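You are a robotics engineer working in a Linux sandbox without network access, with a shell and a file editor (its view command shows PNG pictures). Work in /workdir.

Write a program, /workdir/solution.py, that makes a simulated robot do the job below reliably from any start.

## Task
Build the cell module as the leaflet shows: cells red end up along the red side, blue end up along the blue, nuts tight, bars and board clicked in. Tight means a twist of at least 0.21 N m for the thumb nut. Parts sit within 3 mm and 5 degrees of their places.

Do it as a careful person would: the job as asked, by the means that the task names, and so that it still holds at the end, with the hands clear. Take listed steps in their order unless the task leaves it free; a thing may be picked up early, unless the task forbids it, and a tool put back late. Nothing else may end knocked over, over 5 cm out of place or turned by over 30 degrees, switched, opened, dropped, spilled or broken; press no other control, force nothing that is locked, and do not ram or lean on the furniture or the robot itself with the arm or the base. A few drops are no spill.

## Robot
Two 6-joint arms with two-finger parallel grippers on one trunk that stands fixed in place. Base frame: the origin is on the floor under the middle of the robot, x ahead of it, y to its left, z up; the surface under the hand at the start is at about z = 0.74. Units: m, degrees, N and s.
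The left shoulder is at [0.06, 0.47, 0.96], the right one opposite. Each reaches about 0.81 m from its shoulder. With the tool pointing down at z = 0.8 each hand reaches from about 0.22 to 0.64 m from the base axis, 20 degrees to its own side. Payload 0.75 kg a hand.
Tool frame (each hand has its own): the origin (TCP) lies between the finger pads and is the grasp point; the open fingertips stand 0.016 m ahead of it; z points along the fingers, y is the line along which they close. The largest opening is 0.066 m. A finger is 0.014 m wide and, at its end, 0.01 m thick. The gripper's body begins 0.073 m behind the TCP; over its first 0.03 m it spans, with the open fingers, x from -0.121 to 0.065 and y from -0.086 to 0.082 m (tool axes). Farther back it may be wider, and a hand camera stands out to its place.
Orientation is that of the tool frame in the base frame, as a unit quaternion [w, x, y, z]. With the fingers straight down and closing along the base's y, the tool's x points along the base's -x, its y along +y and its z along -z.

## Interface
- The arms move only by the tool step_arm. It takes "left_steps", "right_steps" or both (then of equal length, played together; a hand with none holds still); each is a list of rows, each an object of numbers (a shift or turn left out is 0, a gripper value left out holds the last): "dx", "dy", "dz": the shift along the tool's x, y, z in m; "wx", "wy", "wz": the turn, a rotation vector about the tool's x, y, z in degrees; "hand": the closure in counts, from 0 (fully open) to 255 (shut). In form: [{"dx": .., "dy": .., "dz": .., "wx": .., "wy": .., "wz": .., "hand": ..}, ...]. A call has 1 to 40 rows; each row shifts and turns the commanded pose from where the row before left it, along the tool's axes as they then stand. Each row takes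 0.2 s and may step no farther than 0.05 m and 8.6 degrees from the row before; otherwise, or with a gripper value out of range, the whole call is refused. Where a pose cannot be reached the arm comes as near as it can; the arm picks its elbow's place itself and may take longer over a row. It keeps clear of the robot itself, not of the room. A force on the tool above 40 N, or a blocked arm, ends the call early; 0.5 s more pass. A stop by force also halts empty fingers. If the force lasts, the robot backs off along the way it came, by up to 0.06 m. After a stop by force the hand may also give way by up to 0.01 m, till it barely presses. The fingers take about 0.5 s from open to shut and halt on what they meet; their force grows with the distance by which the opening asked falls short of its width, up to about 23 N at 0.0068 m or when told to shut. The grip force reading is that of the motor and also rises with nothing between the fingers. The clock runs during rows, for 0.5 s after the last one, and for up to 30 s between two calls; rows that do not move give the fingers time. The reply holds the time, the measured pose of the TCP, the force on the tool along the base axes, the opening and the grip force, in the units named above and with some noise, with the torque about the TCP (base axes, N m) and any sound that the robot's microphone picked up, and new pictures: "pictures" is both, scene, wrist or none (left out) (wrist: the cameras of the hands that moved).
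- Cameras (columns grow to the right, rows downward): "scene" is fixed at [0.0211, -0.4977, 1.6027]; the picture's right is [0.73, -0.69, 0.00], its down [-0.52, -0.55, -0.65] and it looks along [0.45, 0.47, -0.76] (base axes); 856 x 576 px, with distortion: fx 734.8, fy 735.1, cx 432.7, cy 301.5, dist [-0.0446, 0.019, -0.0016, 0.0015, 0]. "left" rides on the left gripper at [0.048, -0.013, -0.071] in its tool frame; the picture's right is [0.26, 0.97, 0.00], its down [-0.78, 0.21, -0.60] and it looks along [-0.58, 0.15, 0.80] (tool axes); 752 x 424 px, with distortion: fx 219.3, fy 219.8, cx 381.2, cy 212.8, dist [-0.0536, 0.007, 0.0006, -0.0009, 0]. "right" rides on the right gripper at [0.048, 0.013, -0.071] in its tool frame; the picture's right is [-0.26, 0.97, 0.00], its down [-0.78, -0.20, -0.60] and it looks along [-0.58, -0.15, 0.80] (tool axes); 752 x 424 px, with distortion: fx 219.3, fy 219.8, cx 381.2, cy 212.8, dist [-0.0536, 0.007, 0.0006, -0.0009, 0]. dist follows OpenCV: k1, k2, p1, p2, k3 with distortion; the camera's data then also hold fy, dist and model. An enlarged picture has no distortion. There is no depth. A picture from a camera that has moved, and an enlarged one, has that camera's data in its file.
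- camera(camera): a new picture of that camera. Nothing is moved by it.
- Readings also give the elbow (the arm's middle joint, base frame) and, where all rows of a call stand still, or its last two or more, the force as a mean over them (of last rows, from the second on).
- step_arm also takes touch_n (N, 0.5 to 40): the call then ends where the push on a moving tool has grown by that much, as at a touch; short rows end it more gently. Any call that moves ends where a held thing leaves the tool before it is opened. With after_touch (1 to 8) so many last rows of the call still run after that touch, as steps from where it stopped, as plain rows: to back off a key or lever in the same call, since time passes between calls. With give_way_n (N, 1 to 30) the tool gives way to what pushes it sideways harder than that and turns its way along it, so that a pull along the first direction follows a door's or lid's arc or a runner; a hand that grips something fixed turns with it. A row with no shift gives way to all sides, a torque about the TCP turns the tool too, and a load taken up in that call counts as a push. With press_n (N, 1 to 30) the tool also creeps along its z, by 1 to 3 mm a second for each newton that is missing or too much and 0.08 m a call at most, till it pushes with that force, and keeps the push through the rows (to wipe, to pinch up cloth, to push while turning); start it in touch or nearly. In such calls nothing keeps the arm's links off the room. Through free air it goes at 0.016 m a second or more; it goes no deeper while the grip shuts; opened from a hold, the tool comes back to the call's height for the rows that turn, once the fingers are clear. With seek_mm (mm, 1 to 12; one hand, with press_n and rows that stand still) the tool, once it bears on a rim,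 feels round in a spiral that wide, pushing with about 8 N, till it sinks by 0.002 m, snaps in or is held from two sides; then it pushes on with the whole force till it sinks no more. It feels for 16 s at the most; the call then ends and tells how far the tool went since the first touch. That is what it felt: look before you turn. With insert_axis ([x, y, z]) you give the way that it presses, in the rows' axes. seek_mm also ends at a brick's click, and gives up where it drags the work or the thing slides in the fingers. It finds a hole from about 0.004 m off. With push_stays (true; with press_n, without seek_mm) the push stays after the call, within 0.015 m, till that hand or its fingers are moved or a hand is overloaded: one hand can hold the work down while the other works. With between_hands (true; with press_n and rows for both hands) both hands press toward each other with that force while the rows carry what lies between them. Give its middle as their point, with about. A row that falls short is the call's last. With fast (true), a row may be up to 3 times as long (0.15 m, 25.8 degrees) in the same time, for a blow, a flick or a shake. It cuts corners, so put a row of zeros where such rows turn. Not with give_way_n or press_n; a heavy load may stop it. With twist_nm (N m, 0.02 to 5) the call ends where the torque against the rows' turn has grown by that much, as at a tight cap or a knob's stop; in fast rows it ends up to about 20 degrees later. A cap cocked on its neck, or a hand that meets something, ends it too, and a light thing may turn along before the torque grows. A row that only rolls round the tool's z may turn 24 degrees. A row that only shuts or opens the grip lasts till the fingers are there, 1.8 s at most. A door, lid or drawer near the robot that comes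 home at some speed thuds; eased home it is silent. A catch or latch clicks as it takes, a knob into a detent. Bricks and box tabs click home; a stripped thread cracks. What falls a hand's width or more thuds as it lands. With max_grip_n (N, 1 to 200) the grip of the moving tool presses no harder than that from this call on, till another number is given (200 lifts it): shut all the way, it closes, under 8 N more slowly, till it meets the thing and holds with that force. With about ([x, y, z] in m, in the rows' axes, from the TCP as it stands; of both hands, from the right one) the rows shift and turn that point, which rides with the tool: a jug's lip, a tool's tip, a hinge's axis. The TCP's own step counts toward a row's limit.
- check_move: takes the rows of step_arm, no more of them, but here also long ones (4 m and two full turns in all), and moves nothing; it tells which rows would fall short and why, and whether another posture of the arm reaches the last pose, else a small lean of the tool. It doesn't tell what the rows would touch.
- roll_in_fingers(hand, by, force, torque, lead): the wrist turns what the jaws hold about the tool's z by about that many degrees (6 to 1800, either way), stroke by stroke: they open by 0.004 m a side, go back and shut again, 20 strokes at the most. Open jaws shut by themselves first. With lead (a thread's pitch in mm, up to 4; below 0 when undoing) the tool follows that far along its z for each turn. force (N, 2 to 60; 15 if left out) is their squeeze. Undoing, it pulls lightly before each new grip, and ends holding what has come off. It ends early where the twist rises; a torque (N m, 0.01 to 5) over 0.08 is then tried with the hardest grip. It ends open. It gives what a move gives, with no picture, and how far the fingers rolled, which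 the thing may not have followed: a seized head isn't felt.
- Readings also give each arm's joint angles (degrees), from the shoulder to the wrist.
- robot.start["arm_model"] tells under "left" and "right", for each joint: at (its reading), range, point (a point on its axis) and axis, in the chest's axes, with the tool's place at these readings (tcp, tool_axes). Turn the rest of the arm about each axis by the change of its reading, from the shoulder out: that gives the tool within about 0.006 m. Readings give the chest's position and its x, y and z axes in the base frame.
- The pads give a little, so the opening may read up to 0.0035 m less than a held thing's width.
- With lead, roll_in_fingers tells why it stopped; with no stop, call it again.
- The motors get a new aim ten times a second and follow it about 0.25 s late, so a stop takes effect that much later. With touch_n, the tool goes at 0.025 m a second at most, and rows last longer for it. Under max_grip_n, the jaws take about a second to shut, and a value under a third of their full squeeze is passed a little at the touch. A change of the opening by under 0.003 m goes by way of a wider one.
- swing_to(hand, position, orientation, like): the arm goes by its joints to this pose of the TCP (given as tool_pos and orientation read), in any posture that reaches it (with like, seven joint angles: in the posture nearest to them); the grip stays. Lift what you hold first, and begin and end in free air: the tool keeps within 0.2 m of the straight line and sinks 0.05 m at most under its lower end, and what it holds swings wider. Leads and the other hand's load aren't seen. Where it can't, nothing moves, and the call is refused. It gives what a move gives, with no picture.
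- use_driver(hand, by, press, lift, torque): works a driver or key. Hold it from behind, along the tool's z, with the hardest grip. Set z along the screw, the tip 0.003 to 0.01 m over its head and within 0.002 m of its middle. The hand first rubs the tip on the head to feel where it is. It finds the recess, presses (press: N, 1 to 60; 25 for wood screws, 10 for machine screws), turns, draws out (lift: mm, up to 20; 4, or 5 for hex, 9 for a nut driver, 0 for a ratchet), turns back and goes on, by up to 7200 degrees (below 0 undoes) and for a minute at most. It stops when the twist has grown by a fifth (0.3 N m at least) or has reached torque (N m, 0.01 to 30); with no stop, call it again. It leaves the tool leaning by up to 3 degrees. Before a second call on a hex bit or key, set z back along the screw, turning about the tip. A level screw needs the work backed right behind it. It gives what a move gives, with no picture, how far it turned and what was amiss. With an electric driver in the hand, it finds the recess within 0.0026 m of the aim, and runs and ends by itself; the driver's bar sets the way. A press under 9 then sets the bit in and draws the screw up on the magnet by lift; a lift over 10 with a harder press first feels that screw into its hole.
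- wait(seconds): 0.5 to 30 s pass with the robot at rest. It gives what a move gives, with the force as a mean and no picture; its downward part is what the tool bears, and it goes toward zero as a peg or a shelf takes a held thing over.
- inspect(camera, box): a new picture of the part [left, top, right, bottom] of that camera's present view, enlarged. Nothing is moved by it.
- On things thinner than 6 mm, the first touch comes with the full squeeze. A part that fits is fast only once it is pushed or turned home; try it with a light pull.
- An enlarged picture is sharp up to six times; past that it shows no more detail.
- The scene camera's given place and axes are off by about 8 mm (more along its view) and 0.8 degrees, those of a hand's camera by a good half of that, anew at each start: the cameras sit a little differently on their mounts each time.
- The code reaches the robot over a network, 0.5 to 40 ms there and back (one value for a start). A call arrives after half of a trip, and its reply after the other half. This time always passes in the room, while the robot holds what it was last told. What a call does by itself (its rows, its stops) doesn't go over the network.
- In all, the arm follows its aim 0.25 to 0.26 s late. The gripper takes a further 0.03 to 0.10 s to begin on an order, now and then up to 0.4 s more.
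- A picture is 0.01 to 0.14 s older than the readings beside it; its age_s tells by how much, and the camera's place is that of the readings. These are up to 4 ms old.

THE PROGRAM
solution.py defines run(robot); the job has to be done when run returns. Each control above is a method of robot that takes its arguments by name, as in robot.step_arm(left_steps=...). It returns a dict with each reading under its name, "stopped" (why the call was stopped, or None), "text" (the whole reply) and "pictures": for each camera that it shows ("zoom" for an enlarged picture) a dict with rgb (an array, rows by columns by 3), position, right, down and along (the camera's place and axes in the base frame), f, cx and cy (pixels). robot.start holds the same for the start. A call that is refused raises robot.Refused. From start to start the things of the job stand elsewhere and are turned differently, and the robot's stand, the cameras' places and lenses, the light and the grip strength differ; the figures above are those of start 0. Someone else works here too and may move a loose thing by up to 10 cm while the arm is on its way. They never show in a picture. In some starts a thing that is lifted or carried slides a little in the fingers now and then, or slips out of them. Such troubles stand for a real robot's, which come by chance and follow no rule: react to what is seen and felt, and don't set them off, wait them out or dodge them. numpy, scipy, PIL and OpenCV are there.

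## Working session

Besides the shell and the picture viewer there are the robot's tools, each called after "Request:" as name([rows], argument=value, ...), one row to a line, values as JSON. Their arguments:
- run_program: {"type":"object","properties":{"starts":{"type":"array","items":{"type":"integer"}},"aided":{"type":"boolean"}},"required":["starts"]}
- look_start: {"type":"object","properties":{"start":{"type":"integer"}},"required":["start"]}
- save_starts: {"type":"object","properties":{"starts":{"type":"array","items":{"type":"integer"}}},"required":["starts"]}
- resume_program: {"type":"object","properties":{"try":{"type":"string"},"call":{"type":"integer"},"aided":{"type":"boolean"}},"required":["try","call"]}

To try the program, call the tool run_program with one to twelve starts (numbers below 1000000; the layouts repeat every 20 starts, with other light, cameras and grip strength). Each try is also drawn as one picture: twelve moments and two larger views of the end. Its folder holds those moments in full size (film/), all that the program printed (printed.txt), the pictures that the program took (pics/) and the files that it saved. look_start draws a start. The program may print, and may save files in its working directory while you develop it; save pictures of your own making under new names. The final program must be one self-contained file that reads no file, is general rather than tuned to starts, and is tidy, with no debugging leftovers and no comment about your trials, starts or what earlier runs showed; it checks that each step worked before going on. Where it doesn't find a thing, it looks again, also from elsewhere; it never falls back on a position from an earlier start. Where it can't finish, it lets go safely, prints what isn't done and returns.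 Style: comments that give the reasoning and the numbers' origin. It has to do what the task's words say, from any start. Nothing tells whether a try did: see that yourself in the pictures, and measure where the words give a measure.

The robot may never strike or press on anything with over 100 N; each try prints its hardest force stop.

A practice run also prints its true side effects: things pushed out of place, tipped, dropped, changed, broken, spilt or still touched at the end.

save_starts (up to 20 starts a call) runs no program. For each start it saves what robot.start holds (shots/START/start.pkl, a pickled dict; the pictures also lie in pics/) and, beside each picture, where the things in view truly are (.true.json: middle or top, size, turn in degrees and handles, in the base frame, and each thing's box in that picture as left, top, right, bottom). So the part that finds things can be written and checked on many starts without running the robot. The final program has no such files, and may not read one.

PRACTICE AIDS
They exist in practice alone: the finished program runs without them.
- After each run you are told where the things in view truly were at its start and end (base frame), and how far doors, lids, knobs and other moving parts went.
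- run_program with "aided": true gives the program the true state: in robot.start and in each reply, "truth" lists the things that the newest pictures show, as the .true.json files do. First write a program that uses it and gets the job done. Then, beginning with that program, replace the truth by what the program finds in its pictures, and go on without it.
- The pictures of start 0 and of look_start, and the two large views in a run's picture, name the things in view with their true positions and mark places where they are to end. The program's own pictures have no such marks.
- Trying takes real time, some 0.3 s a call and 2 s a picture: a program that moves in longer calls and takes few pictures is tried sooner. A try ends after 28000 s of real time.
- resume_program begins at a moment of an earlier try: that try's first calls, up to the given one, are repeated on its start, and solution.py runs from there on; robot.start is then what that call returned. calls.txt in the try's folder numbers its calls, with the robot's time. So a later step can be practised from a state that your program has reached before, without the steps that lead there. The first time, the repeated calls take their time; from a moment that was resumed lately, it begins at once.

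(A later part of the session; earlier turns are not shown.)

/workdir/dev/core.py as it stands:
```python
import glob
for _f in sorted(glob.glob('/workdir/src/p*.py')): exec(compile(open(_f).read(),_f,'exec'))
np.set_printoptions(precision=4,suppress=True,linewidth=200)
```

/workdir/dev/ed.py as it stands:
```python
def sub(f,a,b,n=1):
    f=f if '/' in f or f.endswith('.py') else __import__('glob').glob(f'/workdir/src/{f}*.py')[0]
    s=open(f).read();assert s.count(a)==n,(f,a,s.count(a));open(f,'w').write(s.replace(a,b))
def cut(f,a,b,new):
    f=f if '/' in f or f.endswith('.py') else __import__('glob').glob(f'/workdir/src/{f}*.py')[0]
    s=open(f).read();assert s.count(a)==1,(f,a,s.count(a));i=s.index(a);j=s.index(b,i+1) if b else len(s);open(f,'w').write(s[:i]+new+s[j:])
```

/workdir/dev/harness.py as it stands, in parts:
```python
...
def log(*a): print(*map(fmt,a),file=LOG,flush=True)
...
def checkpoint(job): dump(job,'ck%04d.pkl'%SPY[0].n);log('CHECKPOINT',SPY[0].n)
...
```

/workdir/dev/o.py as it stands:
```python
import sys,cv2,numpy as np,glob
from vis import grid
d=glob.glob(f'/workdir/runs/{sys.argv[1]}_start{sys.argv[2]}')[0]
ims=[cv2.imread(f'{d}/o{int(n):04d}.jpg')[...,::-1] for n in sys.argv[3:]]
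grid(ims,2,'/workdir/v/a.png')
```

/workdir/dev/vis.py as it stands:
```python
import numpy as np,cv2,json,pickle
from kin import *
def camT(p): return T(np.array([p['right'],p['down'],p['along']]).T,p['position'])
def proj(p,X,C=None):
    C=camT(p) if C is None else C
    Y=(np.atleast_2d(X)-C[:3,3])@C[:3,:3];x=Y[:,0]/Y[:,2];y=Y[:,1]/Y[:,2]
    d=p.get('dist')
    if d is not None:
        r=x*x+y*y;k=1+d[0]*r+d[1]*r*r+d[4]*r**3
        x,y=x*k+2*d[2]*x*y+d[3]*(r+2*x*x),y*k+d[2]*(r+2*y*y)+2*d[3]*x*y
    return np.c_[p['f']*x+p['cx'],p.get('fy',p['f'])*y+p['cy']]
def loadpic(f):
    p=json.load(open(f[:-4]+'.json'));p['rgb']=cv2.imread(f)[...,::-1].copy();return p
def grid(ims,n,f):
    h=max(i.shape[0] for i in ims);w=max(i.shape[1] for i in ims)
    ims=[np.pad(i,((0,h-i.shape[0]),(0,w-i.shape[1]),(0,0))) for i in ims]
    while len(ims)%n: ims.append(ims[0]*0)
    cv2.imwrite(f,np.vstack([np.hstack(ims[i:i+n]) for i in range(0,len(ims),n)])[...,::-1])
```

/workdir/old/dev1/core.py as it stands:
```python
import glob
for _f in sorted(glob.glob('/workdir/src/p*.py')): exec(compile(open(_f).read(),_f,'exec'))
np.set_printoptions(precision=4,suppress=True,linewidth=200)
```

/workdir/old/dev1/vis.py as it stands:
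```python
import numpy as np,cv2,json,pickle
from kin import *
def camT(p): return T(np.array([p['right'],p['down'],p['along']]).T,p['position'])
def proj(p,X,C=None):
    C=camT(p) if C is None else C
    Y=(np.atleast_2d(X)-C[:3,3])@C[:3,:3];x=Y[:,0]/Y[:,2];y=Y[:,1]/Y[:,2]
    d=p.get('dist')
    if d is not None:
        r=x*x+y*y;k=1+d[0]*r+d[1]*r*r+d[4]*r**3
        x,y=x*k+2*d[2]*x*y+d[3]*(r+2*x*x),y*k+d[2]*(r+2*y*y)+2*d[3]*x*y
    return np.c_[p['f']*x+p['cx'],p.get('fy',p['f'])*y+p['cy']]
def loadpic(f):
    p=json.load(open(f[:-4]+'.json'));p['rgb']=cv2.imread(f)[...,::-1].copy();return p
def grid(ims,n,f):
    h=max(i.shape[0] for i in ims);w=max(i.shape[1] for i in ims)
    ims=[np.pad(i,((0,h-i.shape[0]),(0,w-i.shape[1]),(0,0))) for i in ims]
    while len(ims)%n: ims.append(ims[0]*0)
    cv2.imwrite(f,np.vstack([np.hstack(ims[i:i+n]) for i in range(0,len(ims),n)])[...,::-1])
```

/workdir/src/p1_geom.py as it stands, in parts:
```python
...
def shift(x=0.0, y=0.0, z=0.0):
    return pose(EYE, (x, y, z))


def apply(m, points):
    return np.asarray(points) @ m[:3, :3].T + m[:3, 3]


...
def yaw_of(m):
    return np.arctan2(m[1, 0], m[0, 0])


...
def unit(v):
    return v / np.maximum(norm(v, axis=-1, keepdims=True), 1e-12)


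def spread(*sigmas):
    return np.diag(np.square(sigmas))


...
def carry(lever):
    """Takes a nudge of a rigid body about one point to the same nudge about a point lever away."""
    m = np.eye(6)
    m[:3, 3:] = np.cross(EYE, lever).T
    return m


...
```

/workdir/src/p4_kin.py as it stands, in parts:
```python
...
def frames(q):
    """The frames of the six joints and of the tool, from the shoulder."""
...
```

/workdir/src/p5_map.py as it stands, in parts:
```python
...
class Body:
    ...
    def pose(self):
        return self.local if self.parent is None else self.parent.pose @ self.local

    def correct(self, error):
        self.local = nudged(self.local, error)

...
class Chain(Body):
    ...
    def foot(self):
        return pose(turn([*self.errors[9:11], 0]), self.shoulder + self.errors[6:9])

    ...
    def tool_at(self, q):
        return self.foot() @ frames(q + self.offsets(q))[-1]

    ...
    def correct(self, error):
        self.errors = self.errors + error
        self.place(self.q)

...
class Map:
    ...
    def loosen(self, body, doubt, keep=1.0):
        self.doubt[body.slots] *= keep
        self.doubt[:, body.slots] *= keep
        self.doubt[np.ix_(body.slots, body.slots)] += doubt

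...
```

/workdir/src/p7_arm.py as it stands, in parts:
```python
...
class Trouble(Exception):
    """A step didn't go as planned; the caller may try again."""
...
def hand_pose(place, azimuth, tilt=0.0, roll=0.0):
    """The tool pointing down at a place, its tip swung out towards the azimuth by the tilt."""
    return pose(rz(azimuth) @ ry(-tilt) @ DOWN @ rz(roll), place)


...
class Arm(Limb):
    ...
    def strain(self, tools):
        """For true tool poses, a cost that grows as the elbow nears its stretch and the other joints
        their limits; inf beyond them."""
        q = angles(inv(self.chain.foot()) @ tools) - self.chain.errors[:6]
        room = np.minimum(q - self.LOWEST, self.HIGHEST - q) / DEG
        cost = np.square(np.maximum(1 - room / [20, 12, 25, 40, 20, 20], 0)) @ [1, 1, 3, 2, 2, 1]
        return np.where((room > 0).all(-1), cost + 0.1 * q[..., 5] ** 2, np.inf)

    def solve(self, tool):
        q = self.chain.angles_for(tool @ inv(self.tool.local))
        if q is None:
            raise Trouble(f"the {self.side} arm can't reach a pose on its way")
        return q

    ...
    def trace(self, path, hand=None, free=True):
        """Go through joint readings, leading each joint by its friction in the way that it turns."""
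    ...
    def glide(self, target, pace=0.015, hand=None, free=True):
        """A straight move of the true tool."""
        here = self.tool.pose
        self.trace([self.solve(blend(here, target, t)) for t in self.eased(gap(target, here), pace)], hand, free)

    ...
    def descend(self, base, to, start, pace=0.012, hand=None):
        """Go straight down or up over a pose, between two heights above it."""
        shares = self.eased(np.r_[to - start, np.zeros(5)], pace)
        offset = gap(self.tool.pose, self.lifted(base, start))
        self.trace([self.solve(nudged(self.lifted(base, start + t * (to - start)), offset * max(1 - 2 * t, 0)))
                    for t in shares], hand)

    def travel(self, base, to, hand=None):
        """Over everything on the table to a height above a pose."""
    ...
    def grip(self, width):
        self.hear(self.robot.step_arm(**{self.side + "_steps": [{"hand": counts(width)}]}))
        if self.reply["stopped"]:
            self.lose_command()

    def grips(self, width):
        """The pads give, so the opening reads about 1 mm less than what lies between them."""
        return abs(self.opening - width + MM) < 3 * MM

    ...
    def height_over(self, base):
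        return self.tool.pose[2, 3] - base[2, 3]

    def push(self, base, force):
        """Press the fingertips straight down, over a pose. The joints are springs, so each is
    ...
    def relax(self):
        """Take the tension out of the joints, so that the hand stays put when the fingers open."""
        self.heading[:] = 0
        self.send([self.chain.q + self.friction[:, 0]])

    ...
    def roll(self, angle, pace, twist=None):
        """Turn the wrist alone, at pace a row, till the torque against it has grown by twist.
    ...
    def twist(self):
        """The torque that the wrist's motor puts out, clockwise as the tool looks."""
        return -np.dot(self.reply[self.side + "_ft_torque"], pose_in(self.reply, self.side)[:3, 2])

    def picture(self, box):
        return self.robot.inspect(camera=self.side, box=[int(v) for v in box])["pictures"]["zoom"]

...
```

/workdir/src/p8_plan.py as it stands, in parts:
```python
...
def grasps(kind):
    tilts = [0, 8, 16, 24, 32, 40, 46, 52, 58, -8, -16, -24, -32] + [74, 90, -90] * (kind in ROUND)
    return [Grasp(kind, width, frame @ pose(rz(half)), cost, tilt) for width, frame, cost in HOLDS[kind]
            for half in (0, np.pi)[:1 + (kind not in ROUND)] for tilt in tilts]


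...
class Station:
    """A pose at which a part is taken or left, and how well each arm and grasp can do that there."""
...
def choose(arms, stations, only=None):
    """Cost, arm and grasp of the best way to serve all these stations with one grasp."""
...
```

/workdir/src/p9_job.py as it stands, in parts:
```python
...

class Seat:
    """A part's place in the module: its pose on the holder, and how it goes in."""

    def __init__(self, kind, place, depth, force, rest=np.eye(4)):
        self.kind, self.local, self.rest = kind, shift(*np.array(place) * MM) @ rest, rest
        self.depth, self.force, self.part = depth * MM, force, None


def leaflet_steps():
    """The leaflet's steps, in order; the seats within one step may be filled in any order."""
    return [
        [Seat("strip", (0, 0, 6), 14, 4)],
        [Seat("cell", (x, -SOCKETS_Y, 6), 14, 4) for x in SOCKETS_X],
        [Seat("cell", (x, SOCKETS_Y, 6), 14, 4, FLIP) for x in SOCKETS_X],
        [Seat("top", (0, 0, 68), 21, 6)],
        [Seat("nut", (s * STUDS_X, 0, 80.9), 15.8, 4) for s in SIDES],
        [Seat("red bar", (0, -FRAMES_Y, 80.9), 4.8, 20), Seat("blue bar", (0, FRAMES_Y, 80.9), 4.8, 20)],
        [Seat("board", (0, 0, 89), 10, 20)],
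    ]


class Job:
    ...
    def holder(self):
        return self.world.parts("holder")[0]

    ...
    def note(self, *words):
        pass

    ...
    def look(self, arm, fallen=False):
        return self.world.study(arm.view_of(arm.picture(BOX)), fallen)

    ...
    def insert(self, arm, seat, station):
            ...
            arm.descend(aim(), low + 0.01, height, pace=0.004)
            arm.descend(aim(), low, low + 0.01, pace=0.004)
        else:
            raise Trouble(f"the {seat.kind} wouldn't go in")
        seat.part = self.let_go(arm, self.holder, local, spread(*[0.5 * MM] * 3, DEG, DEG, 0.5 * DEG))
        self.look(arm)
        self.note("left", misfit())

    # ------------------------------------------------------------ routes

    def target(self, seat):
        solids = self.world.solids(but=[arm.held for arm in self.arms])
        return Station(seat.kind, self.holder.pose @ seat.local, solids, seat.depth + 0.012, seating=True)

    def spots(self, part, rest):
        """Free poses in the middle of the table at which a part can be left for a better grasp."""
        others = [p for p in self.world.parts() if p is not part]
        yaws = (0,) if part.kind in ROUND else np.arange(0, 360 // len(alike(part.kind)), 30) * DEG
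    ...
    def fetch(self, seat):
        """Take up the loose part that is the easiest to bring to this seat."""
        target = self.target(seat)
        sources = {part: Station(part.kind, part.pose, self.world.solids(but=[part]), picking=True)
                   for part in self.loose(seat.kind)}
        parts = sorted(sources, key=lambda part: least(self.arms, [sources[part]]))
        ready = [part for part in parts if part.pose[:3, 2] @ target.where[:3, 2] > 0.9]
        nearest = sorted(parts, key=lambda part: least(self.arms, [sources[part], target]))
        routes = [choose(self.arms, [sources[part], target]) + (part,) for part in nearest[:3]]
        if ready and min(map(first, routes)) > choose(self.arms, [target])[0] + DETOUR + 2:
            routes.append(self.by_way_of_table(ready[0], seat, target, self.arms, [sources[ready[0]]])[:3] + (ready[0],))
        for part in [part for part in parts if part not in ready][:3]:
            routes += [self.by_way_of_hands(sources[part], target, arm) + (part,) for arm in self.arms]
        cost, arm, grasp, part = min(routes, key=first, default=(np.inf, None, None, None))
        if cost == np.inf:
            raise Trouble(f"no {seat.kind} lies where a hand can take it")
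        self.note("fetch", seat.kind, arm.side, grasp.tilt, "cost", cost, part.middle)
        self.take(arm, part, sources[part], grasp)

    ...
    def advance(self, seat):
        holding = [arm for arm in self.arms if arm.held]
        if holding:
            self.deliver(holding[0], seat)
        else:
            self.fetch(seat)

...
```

```bash
cd /workdir; PYTHONPATH=dev python - <<'E'
from ed import *
sub('p9','''        [Seat("nut", (s * STUDS_X, 0, 80.9), 15.8, 4) for s in SIDES],
''','''        [Seat("nut", (s * STUDS_X, 0, DECK + THREAD), 7.5, 4) for s in SIDES],
''')
sub('p9','''        [Seat("red bar", (0, -FRAMES_Y, 80.9), 4.8, 20), Seat("blue bar", (0, FRAMES_Y, 80.9), 4.8, 20)],''',
'''        [Seat("red bar", (0, -FRAMES_Y, DECK), 4.8, 20), Seat("blue bar", (0, FRAMES_Y, DECK), 4.8, 20)],''')
sub('p9','''

class Seat:''','''# In mm: the top's upper face over the table, the height over it at which a nut meets the thread, and its pitch.
DECK, THREAD, LEAD = 80.9, 8, 1.25
# A stroke of three quarters of a turn: the jaws then shut across any offset that the last stroke
# had along them, so the nut stays on the wrist's axis and the module isn't walked over the table.
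STROKE = 270 * DEG
# The wrist's reading includes up to 0.08 N m of its own friction; the task asks for 0.21 at the nut.
TIGHT = 0.38


class Seat:''')
sub('p9','''    # ------------------------------------------------------------ routes
''','''    # ------------------------------------------------------------ the nuts

    def loosen_module(self, pivot, slide, spin):
        lever = carry(self.holder.pose[:3, 3] - pivot)
        self.world.loosen(self.holder, lever @ spread(slide, slide, 0, 0, 0, spin) @ lever.T)

    def draw_near(self, seat):
        """A nut needs an upright hand. Where neither reaches so far, pull the module nearer by that stud."""
        def pinch():
            return apply(self.holder.pose, (seat.local[0, 3], 0, 0.095))

        arm = min(self.arms, key=lambda arm: norm((pinch() - arm.chain.foot()[:3, 3])[:2]))
        away = (pinch() - arm.chain.foot()[:3, 3]) * (1, 1, 0)
        # An upright hand reaches 0.59 m at the studs' height, and works well up to 0.02 m short of that.
        if norm(away) < 0.578:
            return
        for tilt in np.arange(8, 41, 4) * DEG:
            way = hand_pose((0, 0, 0), np.arctan2(away[1], away[0]), tilt) @ shift(*-PINCH)
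            if arm.strain(shift(*pinch()) @ way) < 1:
                break
        arm.travel(shift(*pinch()) @ way, 0.06, hand=0.045)
        self.look(arm)
        arm.descend(shift(*pinch()) @ way, 0, 0.06, pace=0.008)
        arm.grip(0)
        pull = -(norm(away) - 0.565) * unit(away)
        arm.glide(shift(*pull) @ arm.tool.pose, pace=0.003, free=False)
        self.holder.correct(np.r_[pull, 0, 0, 0])
        self.loosen_module(pinch(), 2 * MM, 0.3 * DEG * norm(pull) / MM)
        self.note("drawn", arm.opening, pull)
        arm.relax()
        arm.grip(0.045)
        arm.descend(arm.tool.pose, 0.09, 0)
        self.look(arm)

    def slack(self, nut):
        """How far a nut still stands over the top."""
        return nut.local[2, 3] - DECK * MM

    def screw(self, seat, leave=None):
        """Turn a nut down till it leaves no more than so much slack or, without that, till it is tight."""
        self.draw_near(seat)
        nut, grasp = seat.part, grasps("nut")[0]
        cost, arm, _ = choose(self.arms, [Station("nut", nut.pose, [], seating=True)], grasp)
        if cost == np.inf:
            raise Trouble("no hand can stand upright over a nut")

        def over(spot, wrist):
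            # 2 mm higher than on the table, so that the fingertips clear the bars' frames.
            tool = shift(*spot[:2], nut.pose[2, 3] + 2 * MM) @ grasp.local
            return tool @ pose(rz(wrist - arm.solve(tool)[5]))

        # The camera tells the nut's height best with the top in the same picture.
        inward = arm.solve(self.holder.pose @ seat.local @ pose(rz(np.pi * (seat.local[0, 3] < 0))) @ shift(z=0.01)
                           @ pose(rz(np.pi)) @ grasp.local)[5]
        inward, opening = np.clip(inward, -STROKE / 2, STROKE / 2), grasp.width + 0.01
        arm.travel(over(nut.middle, inward), 0.03, hand=opening)
        self.look(arm)
        arm.descend(over(nut.middle, inward), 0, 0.03, pace=0.006)
        anchor = arm.chain.q
        for _ in range(16):
            self.look(arm)
            self.note("slack", self.slack(nut) / MM, self.holder.pose[:3, 3], yaw_of(self.holder.pose) / DEG)
            if leave is not None and self.slack(nut) < leave:
                break
            arm.roll(-STROKE / 2 - arm.chain.q[5], 22 * DEG)
            base = over((arm.chain.tool_at(np.r_[anchor[:5], -STROKE / 2]) @ arm.tool.local)[:3, 3], -STROKE / 2)
            arm.trace([arm.solve(base)], free=False)
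            arm.grip(0)
            self.note("grip", arm.opening, gap(arm.tool.pose, base))
            if not arm.grips(grasp.width):
                arm.grip(opening)
                raise Trouble("the nut wasn't between the fingers")
            arm.push(base, 3)
            begin = arm.chain.q[5]
            tight = self.stroke(arm, near=self.slack(nut) < 2 * MM and leave is None)
            nut.correct(np.r_[0, 0, -LEAD * MM * (arm.chain.q[5] - begin) / (2 * np.pi), 0, 0, 0])
            self.world.loosen(nut, spread(0, 0, 0.5 * MM, 0, 0, 0))
            self.loosen_module(nut.pose[:3, 3], MM, (4 if tight else 1) * DEG)
            arm.relax()
            arm.grip(opening)
            if tight:
                break
            arm.roll(inward - arm.chain.q[5], 22 * DEG)
        else:
            raise Trouble("a nut wouldn't run down")
        arm.descend(arm.tool.pose, 0.035, 0, pace=0.008)
        self.look(arm)
        self.note("done", self.slack(nut) / MM, self.holder.pose[:3, 3], yaw_of(self.holder.pose) / DEG)

    def stroke(self, arm, near):
        if not near:
            return arm.roll(STROKE, 15 * DEG, 0.15) and False
        while arm.chain.q[5] < STROKE / 2:
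            arm.roll(2 * DEG if arm.twist() > 0.12 else 4 * DEG, 2.1 * DEG)
            self.note("  ", arm.chain.q[5] / DEG, arm.twist())
            if arm.twist() > TIGHT:
                return True

    # ------------------------------------------------------------ routes
''')
sub('p9','''        target = self.target(seat)
        sources =''','''        if seat.kind == "nut":
            self.draw_near(seat)
        target = self.target(seat)
        sources =''')
E
cat > solution.py <<'E'
import sys
sys.path.insert(0,'/workdir/dev')
from harness import *
def run(robot):
    job=begin(robot,'011_start2/ck0512.pkl');job.steps[4:]=leaflet_steps()[4:]
    try:
        A,B=job.steps[4]
        for seat in (A,B):
            for _ in range(6):
                if seat.part is None: checkpoint(job);job.advance(seat)
            checkpoint(job);job.screw(seat,1.3*MM if seat is A else None)
        checkpoint(job);job.screw(A);checkpoint(job);job.screw(B);checkpoint(job)
    except Exception: log(traceback.format_exc())
E
```

```text
(no output)
```

Request:
resume_program(try="011_start2", call=512)

```text
start 2: the program ran to its end; ended at 1393 s after 378 calls; force stops 0; side effects: none; picture: runs/017_start2/film.png
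truly, at the start (base frame, m): black cell holder middle [0.436, -0.086, 0.788], turned -93.0 degrees; round cell middle [0.378, 0.261, 0.775], turned 169.0 degrees; round cell middle [0.452, 0.225, 0.78], turned -90.0 degrees; round cell middle [0.452, 0.175, 0.78], turned -90.0 degrees; round cell middle [0.501, 0.042, 0.775], turned -5.0 degrees; round cell middle [0.653, 0.225, 0.775], turned -53.0 degrees; round cell middle [0.507, 0.225, 0.78], turned -90.0 degrees; round cell middle [0.507, 0.175, 0.78], turned -90.0 degrees; round cell middle [0.694, -0.072, 0.775], turned 160.0 degrees; cooling strip middle [0.607, 0.145, 0.762], turned -148.0 degrees; white top holder middle [0.431, -0.324, 0.756], turned -90.0 degrees; thumb nut middle [0.609, -0.034, 0.749], turned 128.0 degrees; red collector bar middle [0.522, -0.185, 0.755], turned 90.0 degrees; thumb nut middle [0.615, -0.236, 0.749], turned -76.0 degrees; blue collector bar middle [0.549, -0.418, 0.755], turned 57.0 degrees; green monitor board middle [0.569, -0.161, 0.764], turned -82.0 degrees
truly, at the end (base frame, m): black cell holder middle [0.422, -0.087, 0.788], turned -89.0 degrees; round cell middle [0.399, -0.101, 0.781], turned 163.0 degrees; round cell middle [0.398, -0.049, 0.781], turned -2.0 degrees; round cell middle [0.398, -0.075, 0.781], turned -123.0 degrees; round cell middle [0.445, -0.048, 0.781], turned 159.0 degrees; round cell middle [0.399, -0.127, 0.781], turned -45.0 degrees; cooling strip middle [0.422, -0.088, 0.768], turned -89.0 degrees; white top holder middle [0.423, -0.088, 0.824], turned -89.0 degrees; thumb nut middle [0.423, -0.157, 0.83], turned 117.0 degrees; red collector bar middle [0.522, -0.185, 0.755], turned 90.0 degrees; thumb nut middle [0.421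, -0.017, 0.831], turned -175.0 degrees; blue collector bar middle [0.549, -0.418, 0.755], turned 57.0 degrees; green monitor board middle [0.569, -0.161, 0.764], turned -82.0 degrees; card stand middle [0.569, -0.161, 0.748], turned -82.0 degrees; cell rack middle [0.479, 0.201, 0.751], turned -90.0 degrees; leaflet middle [0.832, -0.049, 0.873], turned -92.0 degrees
```

```bash
cd /workdir; cat runs/017_start2/log.txt | awk '{ if ($3 ~ /^-?[0-9]/ && NF==4) printf "%s:%.2f ", $3,$4; else print }' | cut -c1-1500
```

```text
CHECKPOINT 512
519 t=904 drawn 0.0071 (-17.4 -21.4 0.0)
   look#523 6 top=0.60/0.73/0.7 
523 t=909 fetch nut right 8 cost 3.875 (616.8 -232.1 749.1)
531 t=922 took nut [2.5 -1.4 1.7|-0.1 0.1 0.0] 0.0289
CHECKPOINT 532
532 t=924 deliver right 8 inf 3.807
   look#536 3 nut=1.00/1.00/0.6 
542 t=939 down -0.0004437
CHECKPOINT 546
546 t=943 fetch nut right 0 cost 0.1659 (521.6 -299.5 749.2)
555 t=956 took nut [-2.0 0.4 -1.7|-0.1 -0.5 -0.2] 0.0288
CHECKPOINT 556
556 t=957 deliver right 0 0.1664 inf
   look#560 5 holder=0.15/0.77/0.3 nut=1.00/0.97/0.6 
   look#562 3 nut=1.00/0.94/0.6 
563 t=969 above [0.6 1.0 14.9|0.1 0.3 0.0]
571 t=975 sunk [-0.2 0.0 -1.7|0.2 0.2 0.1]
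   look#573 3 nut=0.61/0.94/0.6 
573 t=976 seen [-0.2 0.9 -1.9|0.8 0.0 -0.2]
577 t=980 left [0.2 -0.2 -0.2|1.0 -0.4 0.0]
CHECKPOINT 577
   look#583 3 top=0.92/0.46/0.2 
583 t=991 slack 7.401 (419.3 -87.3 740.4) -82.61
586 t=996 grip 0.0287 [-0.1 0.3 1.0|-0.0 -0.1 0.1]
   look#592 3 top=0.94/0.42/0.2 
592 t=1004 slack 6.222 (418.3 -88.3 740.4) -81.4
595 t=1009 grip 0.029 [-1.4 -1.0 -3.2|-0.3 0.2 -0.2]
   look#601 3 top=0.85/0.36/0.2 
601 t=1017 slack 5.152 (417.7 -88.9 740.4) -81.21
604 t=1023 grip 0.0285 [0.8 -0.5 0.5|-0.2 0.0 -0.1]
   look#610 2 top=0.80/0.43/0.2 nut=0.67/0.96/0.9 
610 t=1031 slack 4.408 (417.6 -89.1 740.4) -81.44
613 t=1037 grip 0.0285 [0.6 -0.4 0.1|-0.0 0.0 0.1]
   look#619 2 top=0.78/0.37/0.2 
619 t=1044 slack 3.456 (417.4 -88.9 740.4) -81.64
622 t=1050 grip 0.0284 [-0.6 -0.7 0.2|0.0 -0.2 -0.0]
   look#628 2 top=0.82/0.37/0.2 
628 t=1057 slack 2.631 (417.1 -88.9 740.4) -81.75
631 t=1063 grip 0.0284 [-0.3 -0.5 -0.2|-0.1 -0.2 0.1]
   look#637 2 top=0.82/0.39/0.2 
637 t=1070 slack 1.387 (417.1 -89.1 740.4) -81.86
640 t=1076 grip 0.0284 [0.2 -0.4 0.5|-0.1 -0.1 -0.2]
646 t=1086 slack 0.6586 (417.2 -88.8 740.4) -81.95
648 t=1089 done 0.4402 (416.9 -88.4 740.4) -81.77
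CHECKPOINT 648
648 t=1089 fetch nut right 32 cost 8.206 (610.6 -29.8 749.0)
657 t=1106 took nut [1.7 0.9 0.3|-0.0 0.1 0.2] 0.0292
CHECKPOINT 658
658 t=1108 deliver right 32 inf 6.414
   look#662 2 nut=1.00/0.95/0.7 
668 t=1125 down 2.962e-05
CHECKPOINT 672
672 t=1128 fetch nut right 0 cost 0.4445 (340.5 32.5 749.3)
681 t=1144 took nut [0.3 0.7 0.8|0.2 0.2 -0.1] 0.029
CHECKPOINT 682
682 t=1146 deliver right 0 0.1103 inf
   look#686 6 nut=1.00/0.98/0.6 
   look#688 5 nut=1.00/0.83/0.6 
689 t=1158 above [1.6 -0.7 10.8|-0.3 -0.1 -0.0]
695 t=1163 sunk [0.2 1.5 -1.1|0.4 0.1 -0.1]
   look#697 5 nut=0.61/0.98/0.6 
697 t=1164 seen [-0.1 0.3 -0.7|0.3 -0.8 -0.2]
701 t=1168 left [0.2 0.1 -0.4|0.8 -0.6 0.0]
CHECKPOINT 701
707 t=1176 slack 7.526 (417.0 -88.2 740.3) -82.04
710 t=1179 grip 0.0285 [0.9 0.6 0.9|0.1 -0.1 0.1]
716 t=1189 slack 6.369 (416.6 -88.9 740.3) -81.82
719 t=1193 grip 0.0284 [0.3 0.9 0.3|0.1 -0.1 0.1]
725 t=1204 slack 5.383 (416.6 -89.2 740.3) -81.81
728 t=1208 grip 0.0285 [-0.0 0.6 1.0|0.2 -0.1 0.1]
734 t=1218 slack 4.415 (416.5 -89.5 740.3) -81.7
737 t=1221 grip 0.0283 [-0.2 0.7 -0.7|0.2 -0.1 0.2]
743 t=1232 slack 3.847 (416.9 -89.0 740.3) -82.3
746 t=1235 grip 0.0284 [-0.4 0.2 1.3|0.1 -0.1 0.4]
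752 t=1245 slack 2.912 (416.7 -89.6 740.3) -82.04
755 t=1249 grip 0.0285 [0.2 -0.5 0.2|-0.2 0.2 0.1]
761 t=1258 slack 2.311 (417.3 -89.5 740.3) -82.82
764 t=1262 grip 0.0282 [-0.0 -0.5 1.6|0.1 -0.2 0.3]
770 t=1272 slack 1.414 (417.3 -89.6 740.3) -82.86
773 t=1276 grip 0.0284 [1.0 -0.4 1.5|-0.0 -0.1 0.3]
-131.5:-0.02 -127.5:0.01 -123.4:-0.01 -119.8:0.11 -115.2:0.03 -112:0.12 -107.1:0.00 -103.4:-0.01 -99.89:0.13 -97.48:0.01 -93.27:0.02 -89.88:0.13 -87.17:-0.03 -83.66:0.13 -81.27:-0.05 -77.69:0.12 -73.76:0.13 -71.35:-0.02 -67.67:0.15 -65.35:0.00 -61.65:0.12 -57.16:-0.02 -53.44:0.04 -49.87:0.11 -46:0.14 -43.7:0.12 -39.74:0.13 -37.51:0.02 -33.8:0.12 -29.32:0.02 -25.82:0.15 -23.2:-0.02 -19.48:0.03 -15.77:0.13 -13.37:0.01 -9.737:0.11 -5.168:0.01 -1.787:0.12 2.606:0.01 6.448:0.03 9.987:0.10 14.66:0.05 18.69:0.01 22.48:0.04 26.48:0.04 30.82:0.05 34.56:0.03 38.46:0.06 42.41:0.01 46.62:0.04 50.58:0.06 54.35:-0.01 58.67:0.06 62.57:0.02 66.66:0.01 70.59:-0.00 74.68:0.03 78.53:0.03 82.17:0.14 84.32:-0.00 88.46:-0.02 92.36:0.00 96.31:-0.00 100.5:-0.02 104.7:-0.03 108.6:-0.01 112.4:0.01 116.6:-0.00 120.3:-0.01 124.8:-0.01 128.5:0.04 132.4:0.03 136.5:0.04 851 t=1346 slack 0.1905 (417.4 -89.8 740.4) -82.79
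854 t=1350 grip 0.0284 [0.9 -0.3 -1.2|-0.1 -0.0 -0.1]
-131.5:-0.01 -127.5:0.01 -123.7:-0.02 -119.5:0.02 -115.3:-0.01 -111.6:0.03 -107.3:0.02 -103.3:0.01 -99.86:0.13 -97.51:0.03 -93.65:0.04 -89.6:0.07 -85.44:-0.00 -81.97:0.13 -80.09:0.07 -76.19:0.16 -74.42:0.18 -72.65:0.21 -71.01:0.34 -69.32:0.35 -67:0.39 880 t=1372 done -0.5639 (417.4 -89.1 740.4) -82.71
CHECKPOINT 880
   look#886 2 top=0.78/0.44/0.2 
886 t=1386 slack 0.5297 (417.4 -89.2 740.4) -82.68
889 t=1392 grip 0.0002 [-8.9 3.3 -2.3|-0.6 0.6 0.5]
Traceback (most recent call last):
  File "solution.py", line 12, in run
    checkpoint(job);job.screw(A);checkpoint(job);job.screw(B);checkpoint(job)
                    ~~~~~~~~~^^^
  File "/workdir/src/p9_job.py", line 291, in screw
    raise Trouble("the nut wasn't between the fingers")
core.Trouble: the nut wasn't between the fingers
```

```bash
cd /workdir; tail -14 runs/017_start2/spy.txt | cut -c1-160;  grep -A14 '#578' runs/017_start2/spy.txt | cut -c1-160; python dev/o.py 017 2 515 523 560 592 884 886
```

```text
  #874 t=1367 step_arm r 1  [0.4247, -0.16, 0.845] F [5.3, 3.9, 13.3] w 0.0284 
  #875 t=1368 step_arm r 1  [0.4246, -0.16, 0.845] F [5.2, 3.9, 8.8] w 0.0284 
  #876 t=1368 step_arm r 1  [0.4246, -0.16, 0.845] F [5.8, 2.6, 12.3] w 0.0284 
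  #877 t=1369 step_arm r 1  [0.4246, -0.16, 0.8451] F [4.2, 4.2, 1.7] w 0.0284 
  #878 t=1370 step_arm r 1  [0.4245, -0.16, 0.8452] F [4.8, 3.7, -2.0] w 0.0402 
  #879 t=1372 step_arm r 6  [0.4252, -0.16, 0.8803] F [2.3, 1.2, -6.7] w 0.0402 
  #881 t=1374 step_arm r 5  [0.4244, -0.1607, 0.9513] F [2.8, 2.9, -6.8] w 0.0402 
  #882 t=1382 step_arm r 37  [0.4031, -0.0195, 0.949] F [-13.5, -19.0, -5.3] w 0.0402 
  #883 t=1384 step_arm r 5  [0.4059, -0.0206, 0.879] F [1.2, 0.6, 4.6] w 0.0402 
  #885 t=1386 step_arm r 7  [0.4071, -0.0208, 0.8474] F [0.7, 1.6, 4.0] w 0.0402 
  #887 t=1390 step_arm r 13  [0.3867, -0.0087, 0.8437] F [-2.4, 5.5, 8.4] w 0.0409 
  #888 t=1391 step_arm r 1  [0.3871, -0.009, 0.8441] F [5.5, 16.1, -3.9] w 0.0399 
  #889 t=1392 step_arm r 1  [0.3982, -0.0174, 0.8454] F [-1.6, 3.1, -3.9] w 0.0002 
  #890 t=1393 step_arm r 1  [0.4066, -0.0213, 0.8462] F [0.5, 1.6, -5.7] w 0.04 
  #578 t=982 step_arm r 4  [0.4067, -0.0176, 0.9522] F [-12.8, -17.5, -4.0] w 0.036 
  #579 t=987 step_arm r 18  [0.4073, -0.0183, 0.9501] F [5.3, 5.7, 3.1] w 0.0409 
  #580 t=988 step_arm r 5  [0.4055, -0.0191, 0.891] F [-0.8, 0.1, 3.6] w 0.0409 
  #582 t=991 step_arm r 7  [0.4064, -0.0179, 0.8557] F [1.2, 1.5, 3.3] w 0.0409 
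  #584 t=995 step_arm r 13  [0.4061, -0.0194, 0.852] F [-8.7, -10.7, 0.5] w 0.0409 
  #585 t=996 step_arm r 1  [0.4066, -0.0183, 0.8554] F [-10.0, -14.1, -0.7] w 0.0409 
  #586 t=996 step_arm r 1  [0.4063, -0.0176, 0.8555] F [-1.1, -1.2, 2.6] w 0.0287 
  #587 t=997 step_arm r 2  [0.4062, -0.0178, 0.8554] F [8.8, 10.7, 9.1] w 0.0287 
  #588 t=1002 step_arm r 19 {'twist_nm': 0.15} [0.4053, -0.0202, 0.8541] F [-7.8, -10.5, 6.0] w 0.0287 
  #589 t=1002 step_arm r 1  [0.4053, -0.0203, 0.8542] F [11.9, 17.5, 2.2] w 0.0287 
  #590 t=1003 step_arm r 1  [0.4052, -0.0203, 0.8542] F [4.7, 6.5, -1.0] w 0.0399 
  #591 t=1004 step_arm r 1  [0.4053, -0.0203, 0.8543] F [4.4, 5.6, -0.1] w 0.0399 
  #593 t=1008 step_arm r 13  [0.4051, -0.0203, 0.8554] F [5.1, 7.1, 0.0] w 0.0399 
  #594 t=1008 step_arm r 1  [0.4056, -0.0196, 0.8501] F [-5.9, -8.1, 0.4] w 0.0399 
  #595 t=1009 step_arm r 1  [0.405, -0.0189, 0.8501] F [3.4, 5.6, 3.5] w 0.029 [ WARN:0@0.563] global loadsave.cpp:275 findDecoder imread_('/workdir/runs/017_start2/o0515.jpg'): can't open/read file: check file path/integrity
Traceback (most recent call last):
  File "/workdir/dev/o.py", line 4, in <module>
    ims=[cv2.imread(f'{d}/o{int(n):04d}.jpg')[...,::-1] for n in sys.argv[3:]]
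         ~~~~~~~~~~~~~~~~~~~~~~~~~~~~~~~~~~~~^^^^^^^^^^
TypeError: 'NoneType' object is not subscriptable
```

View /workdir/v/a.png

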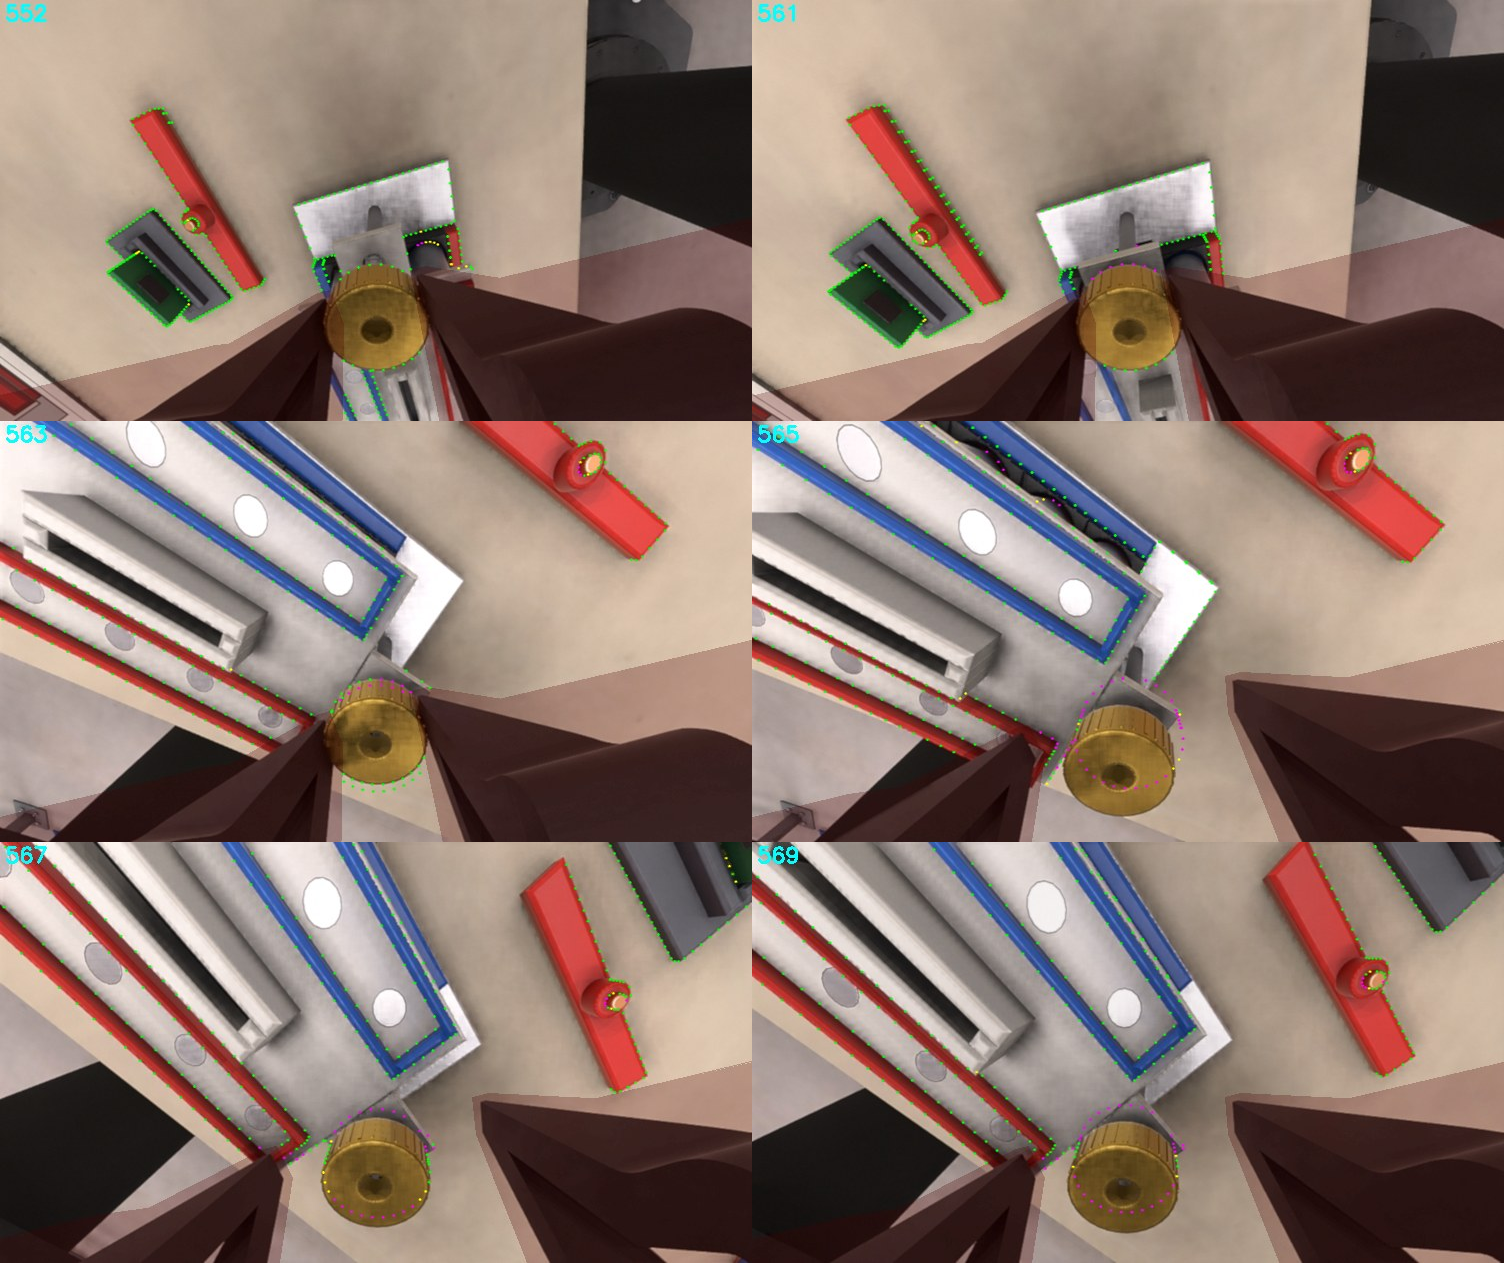

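```bash
cd /workdir; cat > dev/o.py <<'E'
import sys,cv2,numpy as np,glob,os
from vis import grid
d=glob.glob(f'/workdir/runs/{sys.argv[1]}_start{sys.argv[2]}')[0]
have=np.array([int(f[-8:-4]) for f in glob.glob(d+'/o*.jpg')])
ims=[cv2.imread(f'{d}/o{have[np.abs(have-int(n)).argmin()]:04d}.jpg')[...,::-1] for n in sys.argv[3:]]
grid(ims,2,'/workdir/v/a.png')
E
PYTHONPATH=dev python - <<'E'
from ed import *
cut('p9','''        def over(spot, wrist):''','''    # ------------------------------------------------------------ routes''','''        def over(spot, wrist):
            # 3 mm higher than on the table, so that the fingertips clear the bars' frames.
            tool = shift(*spot[:2], nut.pose[2, 3] + 3 * MM) @ grasp.local
            return tool @ pose(rz(wrist - arm.solve(tool)[5]))

        # The camera tells the nut's height best with the top in the same picture.
        inward = self.holder.pose @ seat.local @ pose(rz(np.pi * (seat.local[0, 3] > 0))) @ grasp.local
        inward, opening = np.clip(arm.solve(inward)[5], -STROKE / 2, STROKE / 2), grasp.width + 0.012
        arm.travel(over(nut.middle, inward), 0.04, hand=opening)
        self.look(arm)
        arm.descend(over(nut.middle, inward), 0.012, 0.04, pace=0.008)
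        anchor = None
        for _ in range(16):
            self.look(arm)
            self.note("slack", self.slack(nut) / MM, self.holder.pose[:3, 3], yaw_of(self.holder.pose) / DEG)
            if leave is not None and self.slack(nut) < leave:
                break
            arm.roll(-STROKE / 2 - arm.chain.q[5], 22 * DEG)
            base = over(nut.middle if anchor is None else (arm.chain.tool_at(anchor) @ arm.tool.local)[:3, 3], -STROKE / 2)
            arm.descend(base, 0, arm.height_over(base), pace=0.004)
            arm.grip(0)
            anchor = arm.chain.q if anchor is None else anchor
            self.note("grip", arm.opening, gap(arm.tool.pose, base))
            if not arm.grips(grasp.width):
                arm.grip(opening)
                raise Trouble("the nut wasn't between the fingers")
            arm.push(base, 3)
            begin = arm.chain.q[5]
            tight = self.stroke(arm, near=self.slack(nut) < 2 * MM and leave is None)
            nut.correct(np.r_[0, 0, -LEAD * MM * (arm.chain.q[5] - begin) / (2 * np.pi), 0, 0, 0])
            self.world.loosen(nut, spread(0, 0, 0.5 * MM, 0, 0, 0))
            self.loosen_module(nut.pose[:3, 3], MM, (4 if tight else 1) * DEG)
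            arm.relax()
            arm.grip(opening)
            arm.descend(arm.tool.pose, 0.035 if tight else 0.013, 0, pace=0.006)
            if tight:
                break
            arm.roll(inward - arm.chain.q[5], 22 * DEG)
        else:
            raise Trouble("a nut wouldn't run down")
        self.look(arm)
        self.note("done", self.slack(nut) / MM, self.holder.pose[:3, 3], yaw_of(self.holder.pose) / DEG)

    def stroke(self, arm, near):
        if not near:
            return arm.roll(STROKE, 15 * DEG, 0.15) and False
        n = 0
        while arm.chain.q[5] < STROKE / 2:
            arm.roll(DEG if arm.twist() > 0.16 else 4 * DEG, 2.1 * DEG)
            self.note("  ", arm.chain.q[5] / DEG, arm.twist())
            n += arm.twist() > 0.3
            if arm.twist() > 0.9 or n > 22:
                return True

''')
E
cat > solution.py <<'E'
import sys
sys.path.insert(0,'/workdir/dev')
from harness import *
def run(robot):
    job=begin(robot,'017_start2/ck0880.pkl')
    try:
        A,B=job.steps[4]
        job.screw(A);checkpoint(job);job.screw(B);checkpoint(job)
        for step in job.steps[5:]:
            for seat in step:
                for _ in range(6):
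                    if seat.part is None:
                        checkpoint(job)
                        try: job.advance(seat)
                        except Trouble as t: log('TROUBLE',t);return
    except Exception: log(traceback.format_exc())
E
cat > dev/L <<'E'
#!/bin/bash
cat /workdir/runs/$1_start$2/log.txt | grep -v CHECKP | awk '{ if ($3 ~ /^-?[0-9]/ && NF==4) printf "%s:%.2f ", $3,$4; else print }' | cut -c1-${3:-1200}
E
chmod +x dev/L
```

```text
(no output)
```

Request:
resume_program(try="017_start2", call=880)

```text
start 2: the program ran to its end; ended at 1657 s after 270 calls; force stops 0; side effects: none; picture: runs/018_start2/film.png
truly, at the start (base frame, m): black cell holder middle [0.436, -0.086, 0.788], turned -93.0 degrees; round cell middle [0.378, 0.261, 0.775], turned 169.0 degrees; round cell middle [0.452, 0.225, 0.78], turned -90.0 degrees; round cell middle [0.452, 0.175, 0.78], turned -90.0 degrees; round cell middle [0.501, 0.042, 0.775], turned -5.0 degrees; round cell middle [0.653, 0.225, 0.775], turned -53.0 degrees; round cell middle [0.507, 0.225, 0.78], turned -90.0 degrees; round cell middle [0.507, 0.175, 0.78], turned -90.0 degrees; round cell middle [0.694, -0.072, 0.775], turned 160.0 degrees; cooling strip middle [0.607, 0.145, 0.762], turned -148.0 degrees; white top holder middle [0.431, -0.324, 0.756], turned -90.0 degrees; thumb nut middle [0.609, -0.034, 0.749], turned 128.0 degrees; red collector bar middle [0.522, -0.185, 0.755], turned 90.0 degrees; thumb nut middle [0.615, -0.236, 0.749], turned -76.0 degrees; blue collector bar middle [0.549, -0.418, 0.755], turned 57.0 degrees; green monitor board middle [0.569, -0.161, 0.764], turned -82.0 degrees
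truly, at the end (base frame, m): black cell holder middle [0.411, -0.106, 0.788], turned -91.0 degrees; round cell middle [0.387, -0.118, 0.781], turned 161.0 degrees; round cell middle [0.389, -0.067, 0.781], turned -6.0 degrees; round cell middle [0.388, -0.093, 0.781], turned -125.0 degrees; round cell middle [0.436, -0.068, 0.781], turned 157.0 degrees; round cell middle [0.387, -0.144, 0.781], turned -48.0 degrees; cooling strip middle [0.411, -0.106, 0.768], turned -91.0 degrees; white top holder middle [0.412, -0.106, 0.824], turned -91.0 degrees; thumb nut middle [0.41, -0.176, 0.83], turned 87.0 degrees; red collector bar middle [0.384, -0.106, 0.837], turned 89.0 degrees; thumb nut middle [0.413, -0.036, 0.831], turned 2.0 degrees; blue collector bar middle [0.439, -0.107, 0.836], turned 89.0 degrees; green monitor board middle [0.412, -0.107, 0.848], turned -91.0 degrees; card stand middle [0.568, -0.161, 0.748], turned -82.0 degrees; cell rack middle [0.479, 0.201, 0.751], turned -90.0 degrees; leaflet middle [0.832, -0.049, 0.873], turned -92.0 degrees
```

```bash
cd /workdir; dev/L 018 2
```

```text
886 t=1388 slack 0.3664 (417.4 -89.1 740.4) -82.79
889 t=1394 grip 0.0285 [1.4 0.5 0.9|-0.2 -0.2 -0.1]
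-131.6:0.11 -127.9:0.10 -124:0.12 -119.9:0.14 -115.7:0.06 -111.7:0.14 -107.7:0.08 -103.8:0.17 -102.8:0.14 -98.63:0.07 -94.92:0.16 -93.86:0.05 -89.64:0.12 -85.63:0.11 -81.81:0.09 -77.95:0.16 -76.81:0.06 -72.58:0.03 -68.82:0.14 -64.99:0.14 -60.79:0.15 -57.04:0.13 -53.22:0.19 -51.91:0.11 -48.36:0.18 -47.21:0.11 -43.51:0.21 -42.19:0.14 -38.19:0.19 -37.04:0.14 -33.58:0.18 -32.27:0.13 -28.26:0.18 -27.42:0.20 -26.17:0.10 -22.44:0.16 -21.22:0.15 -17.56:0.23 -16.43:0.14 -12.47:0.20 -11.48:0.15 -7.73:0.22 -6.112:0.18 -5.289:0.21 -4.344:0.20 -3.404:0.16 -2.637:0.22 -1.706:0.23 -0.5385:0.20 0.7548:0.21 1.797:0.15 5.276:0.26 6.692:0.22 7.581:0.17 8.426:0.24 9.492:0.22 10.49:0.22 11.41:0.26 12.6:0.22 13.02:0.23 14.26:0.26 15.34:0.24 16.44:0.28 17.43:0.25 17.85:0.30 19.21:0.20 20.62:0.27 21.37:0.20 22.01:0.29 23.21:0.17 24.59:0.19 25.24:0.24 26.07:0.29 27.27:0.29 28.05:0.33 29.12:0.29 29.88:0.29 30.95:0.29 32.07:0.25 32.95:0.29 33.99:0.29 34.94:0.19 35.75:0.28 37:0.23 38.11:0.24 39.15:0.26 39.81:0.27 40.95:0.35 42.07:0.31 42.8:0.35 43.92:0.32 44.61:0.32 45.89:0.32 46.82:0.32 48.04:0.35 48.62:0.37 49.77:0.31 50.77:0.35 51.62:0.34 52.74:0.34 53.78:0.34 54.78:0.39 56.17:0.30 56.9:0.31 58.08:0.31 58.
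1008 t=1493 slack -0.9551 (417.3 -89.6 740.4) -83.33
1011 t=1498 grip 0.0287 [0.2 0.4 -1.1|-0.0 0.1 -0.3]
-131:-0.04 -128.2:0.16 -127.4:0.24 -126.3:0.23 -125.9:0.29 -125.1:0.30 -124.4:0.45 -123.9:0.42 -122.6:0.41 -121.4:0.45 -120.5:0.36 -119.2:0.28 -118:0.29 -117.1:0.33 -115.9:0.26 -114.6:0.25 -113.2:0.19 -112.2:0.20 -111.2:0.20 -109.9:0.06 -107.2:0.37 -105.6:0.31 -104.6:0.30 -103.5:0.29 -102.4:0.32 -101.5:0.27 -100.4:0.30 -99.26:0.25 -98.78:0.27 -97.28:0.13 -93.79:0.31 -92.85:0.33 -91.7:0.27 -90.66:0.24 -89.79:0.34 -89.21:0.43 -88.17:0.31 -87.55:0.38 -86.29:0.40 -85.66:0.42 -84.73:0.40 -84.23:0.47 -83.01:0.44 -82.07:0.50 -81.21:0.57    look#1061 2 holder=0.41/0.59/0.2 top=0.08/0.22/0.3 nut=0.09/0.58/0.8 cell=0.03/0.37/0.2 
1061 t=1536 done -1.141 (417.3 -89.6 740.4) -83.33
1061 t=1536 fetch red bar right 0 cost 0.6201 (523.1 -180.6 754.9)
1070 t=1552 took red bar [-0.5 -0.1 -0.6|-0.2 -0.2 -0.3] 0.0118
1071 t=1554 deliver right 0 0.5218 inf
   look#1075 0 holder=0.14/0.70/0.3 top=0.08/0.51/0.3 red bar=0.45/0.74/0.4 
   look#1077 3 red bar=0.33/0.65/0.4 top=0.68/0.62/0.3 red bar=0.19/0.78/0.4 
1078 t=1565 above [2.4 -0.2 8.9|-0.1 -0.3 -0.2]
1084 t=1572 sunk [1.2 -1.5 -0.4|-0.0 -0.2 -0.3]
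   look#1086 3 red bar=0.32/0.85/0.4 red bar=0.58/0.83/0.2 
1086 t=1573 seen [-0.6 -3.6 0.7|10.4 0.6 -0.4]
   look#1090 5 red bar=0.68/0.98/0.7 nut=0.65/0.95/0.3 
1090 t=1578 left [0.1 0.6 0.3|-0.4 -0.1 0.3]
1090 t=1578 fetch blue bar right 0 cost 0.589 (551.9 -414.9 755.2)
1099 t=1592 took blue bar [0.1 -0.4 1.4|0.2 0.1 -0.1] 0.0116
1100 t=1593 deliver right 0 0.5452 inf
   look#1104 5 blue bar=0.99/1.01/0.5 
   look#1106 5 blue bar=0.76/1.01/0.5 
1107 t=1605 above [-0.1 -0.1 9.8|-0.1 0.1 -0.1]
1113 t=1611 sunk [0.1 0.3 -1.0|0.4 -0.0 0.1]
   look#1115 3 red bar=0.23/1.01/0.7 
1115 t=1612 seen [0.1 0.6 -0.7|0.3 -0.2 0.1]
   look#1119 5 blue bar=0.70/1.01/0.7 
1119 t=1616 left [0.3 0.7 0.3|-1.3 0.6 0.2]
1119 t=1616 fetch board right 8 cost 1.72 (570.4 -156.3 763.6)
1128 t=1630 took board [0.8 -0.4 1.1|0.1 0.2 0.0] 0.039
1129 t=1632 deliver right 8 1.384 inf
   look#1133 8 board=0.76/1.00/0.5 
   look#1135 7 red bar=0.67/1.00/0.7 board=0.56/0.97/0.5 nut=0.70/1.00/1.0 
1136 t=1644 above [0.1 0.0 15.8|0.2 0.2 0.1]
1144 t=1651 sunk [0.0 -0.7 0.2|-0.7 0.6 -0.1]
   look#1146 7 red bar=0.50/1.00/0.7 nut=0.68/1.01/0.9 
1146 t=1652 seen [0.4 0.1 1.0|-0.6 0.6 -0.2]
1150 t=1657 left [0.4 0.2 0.2|-0.6 0.1 0.1]
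```

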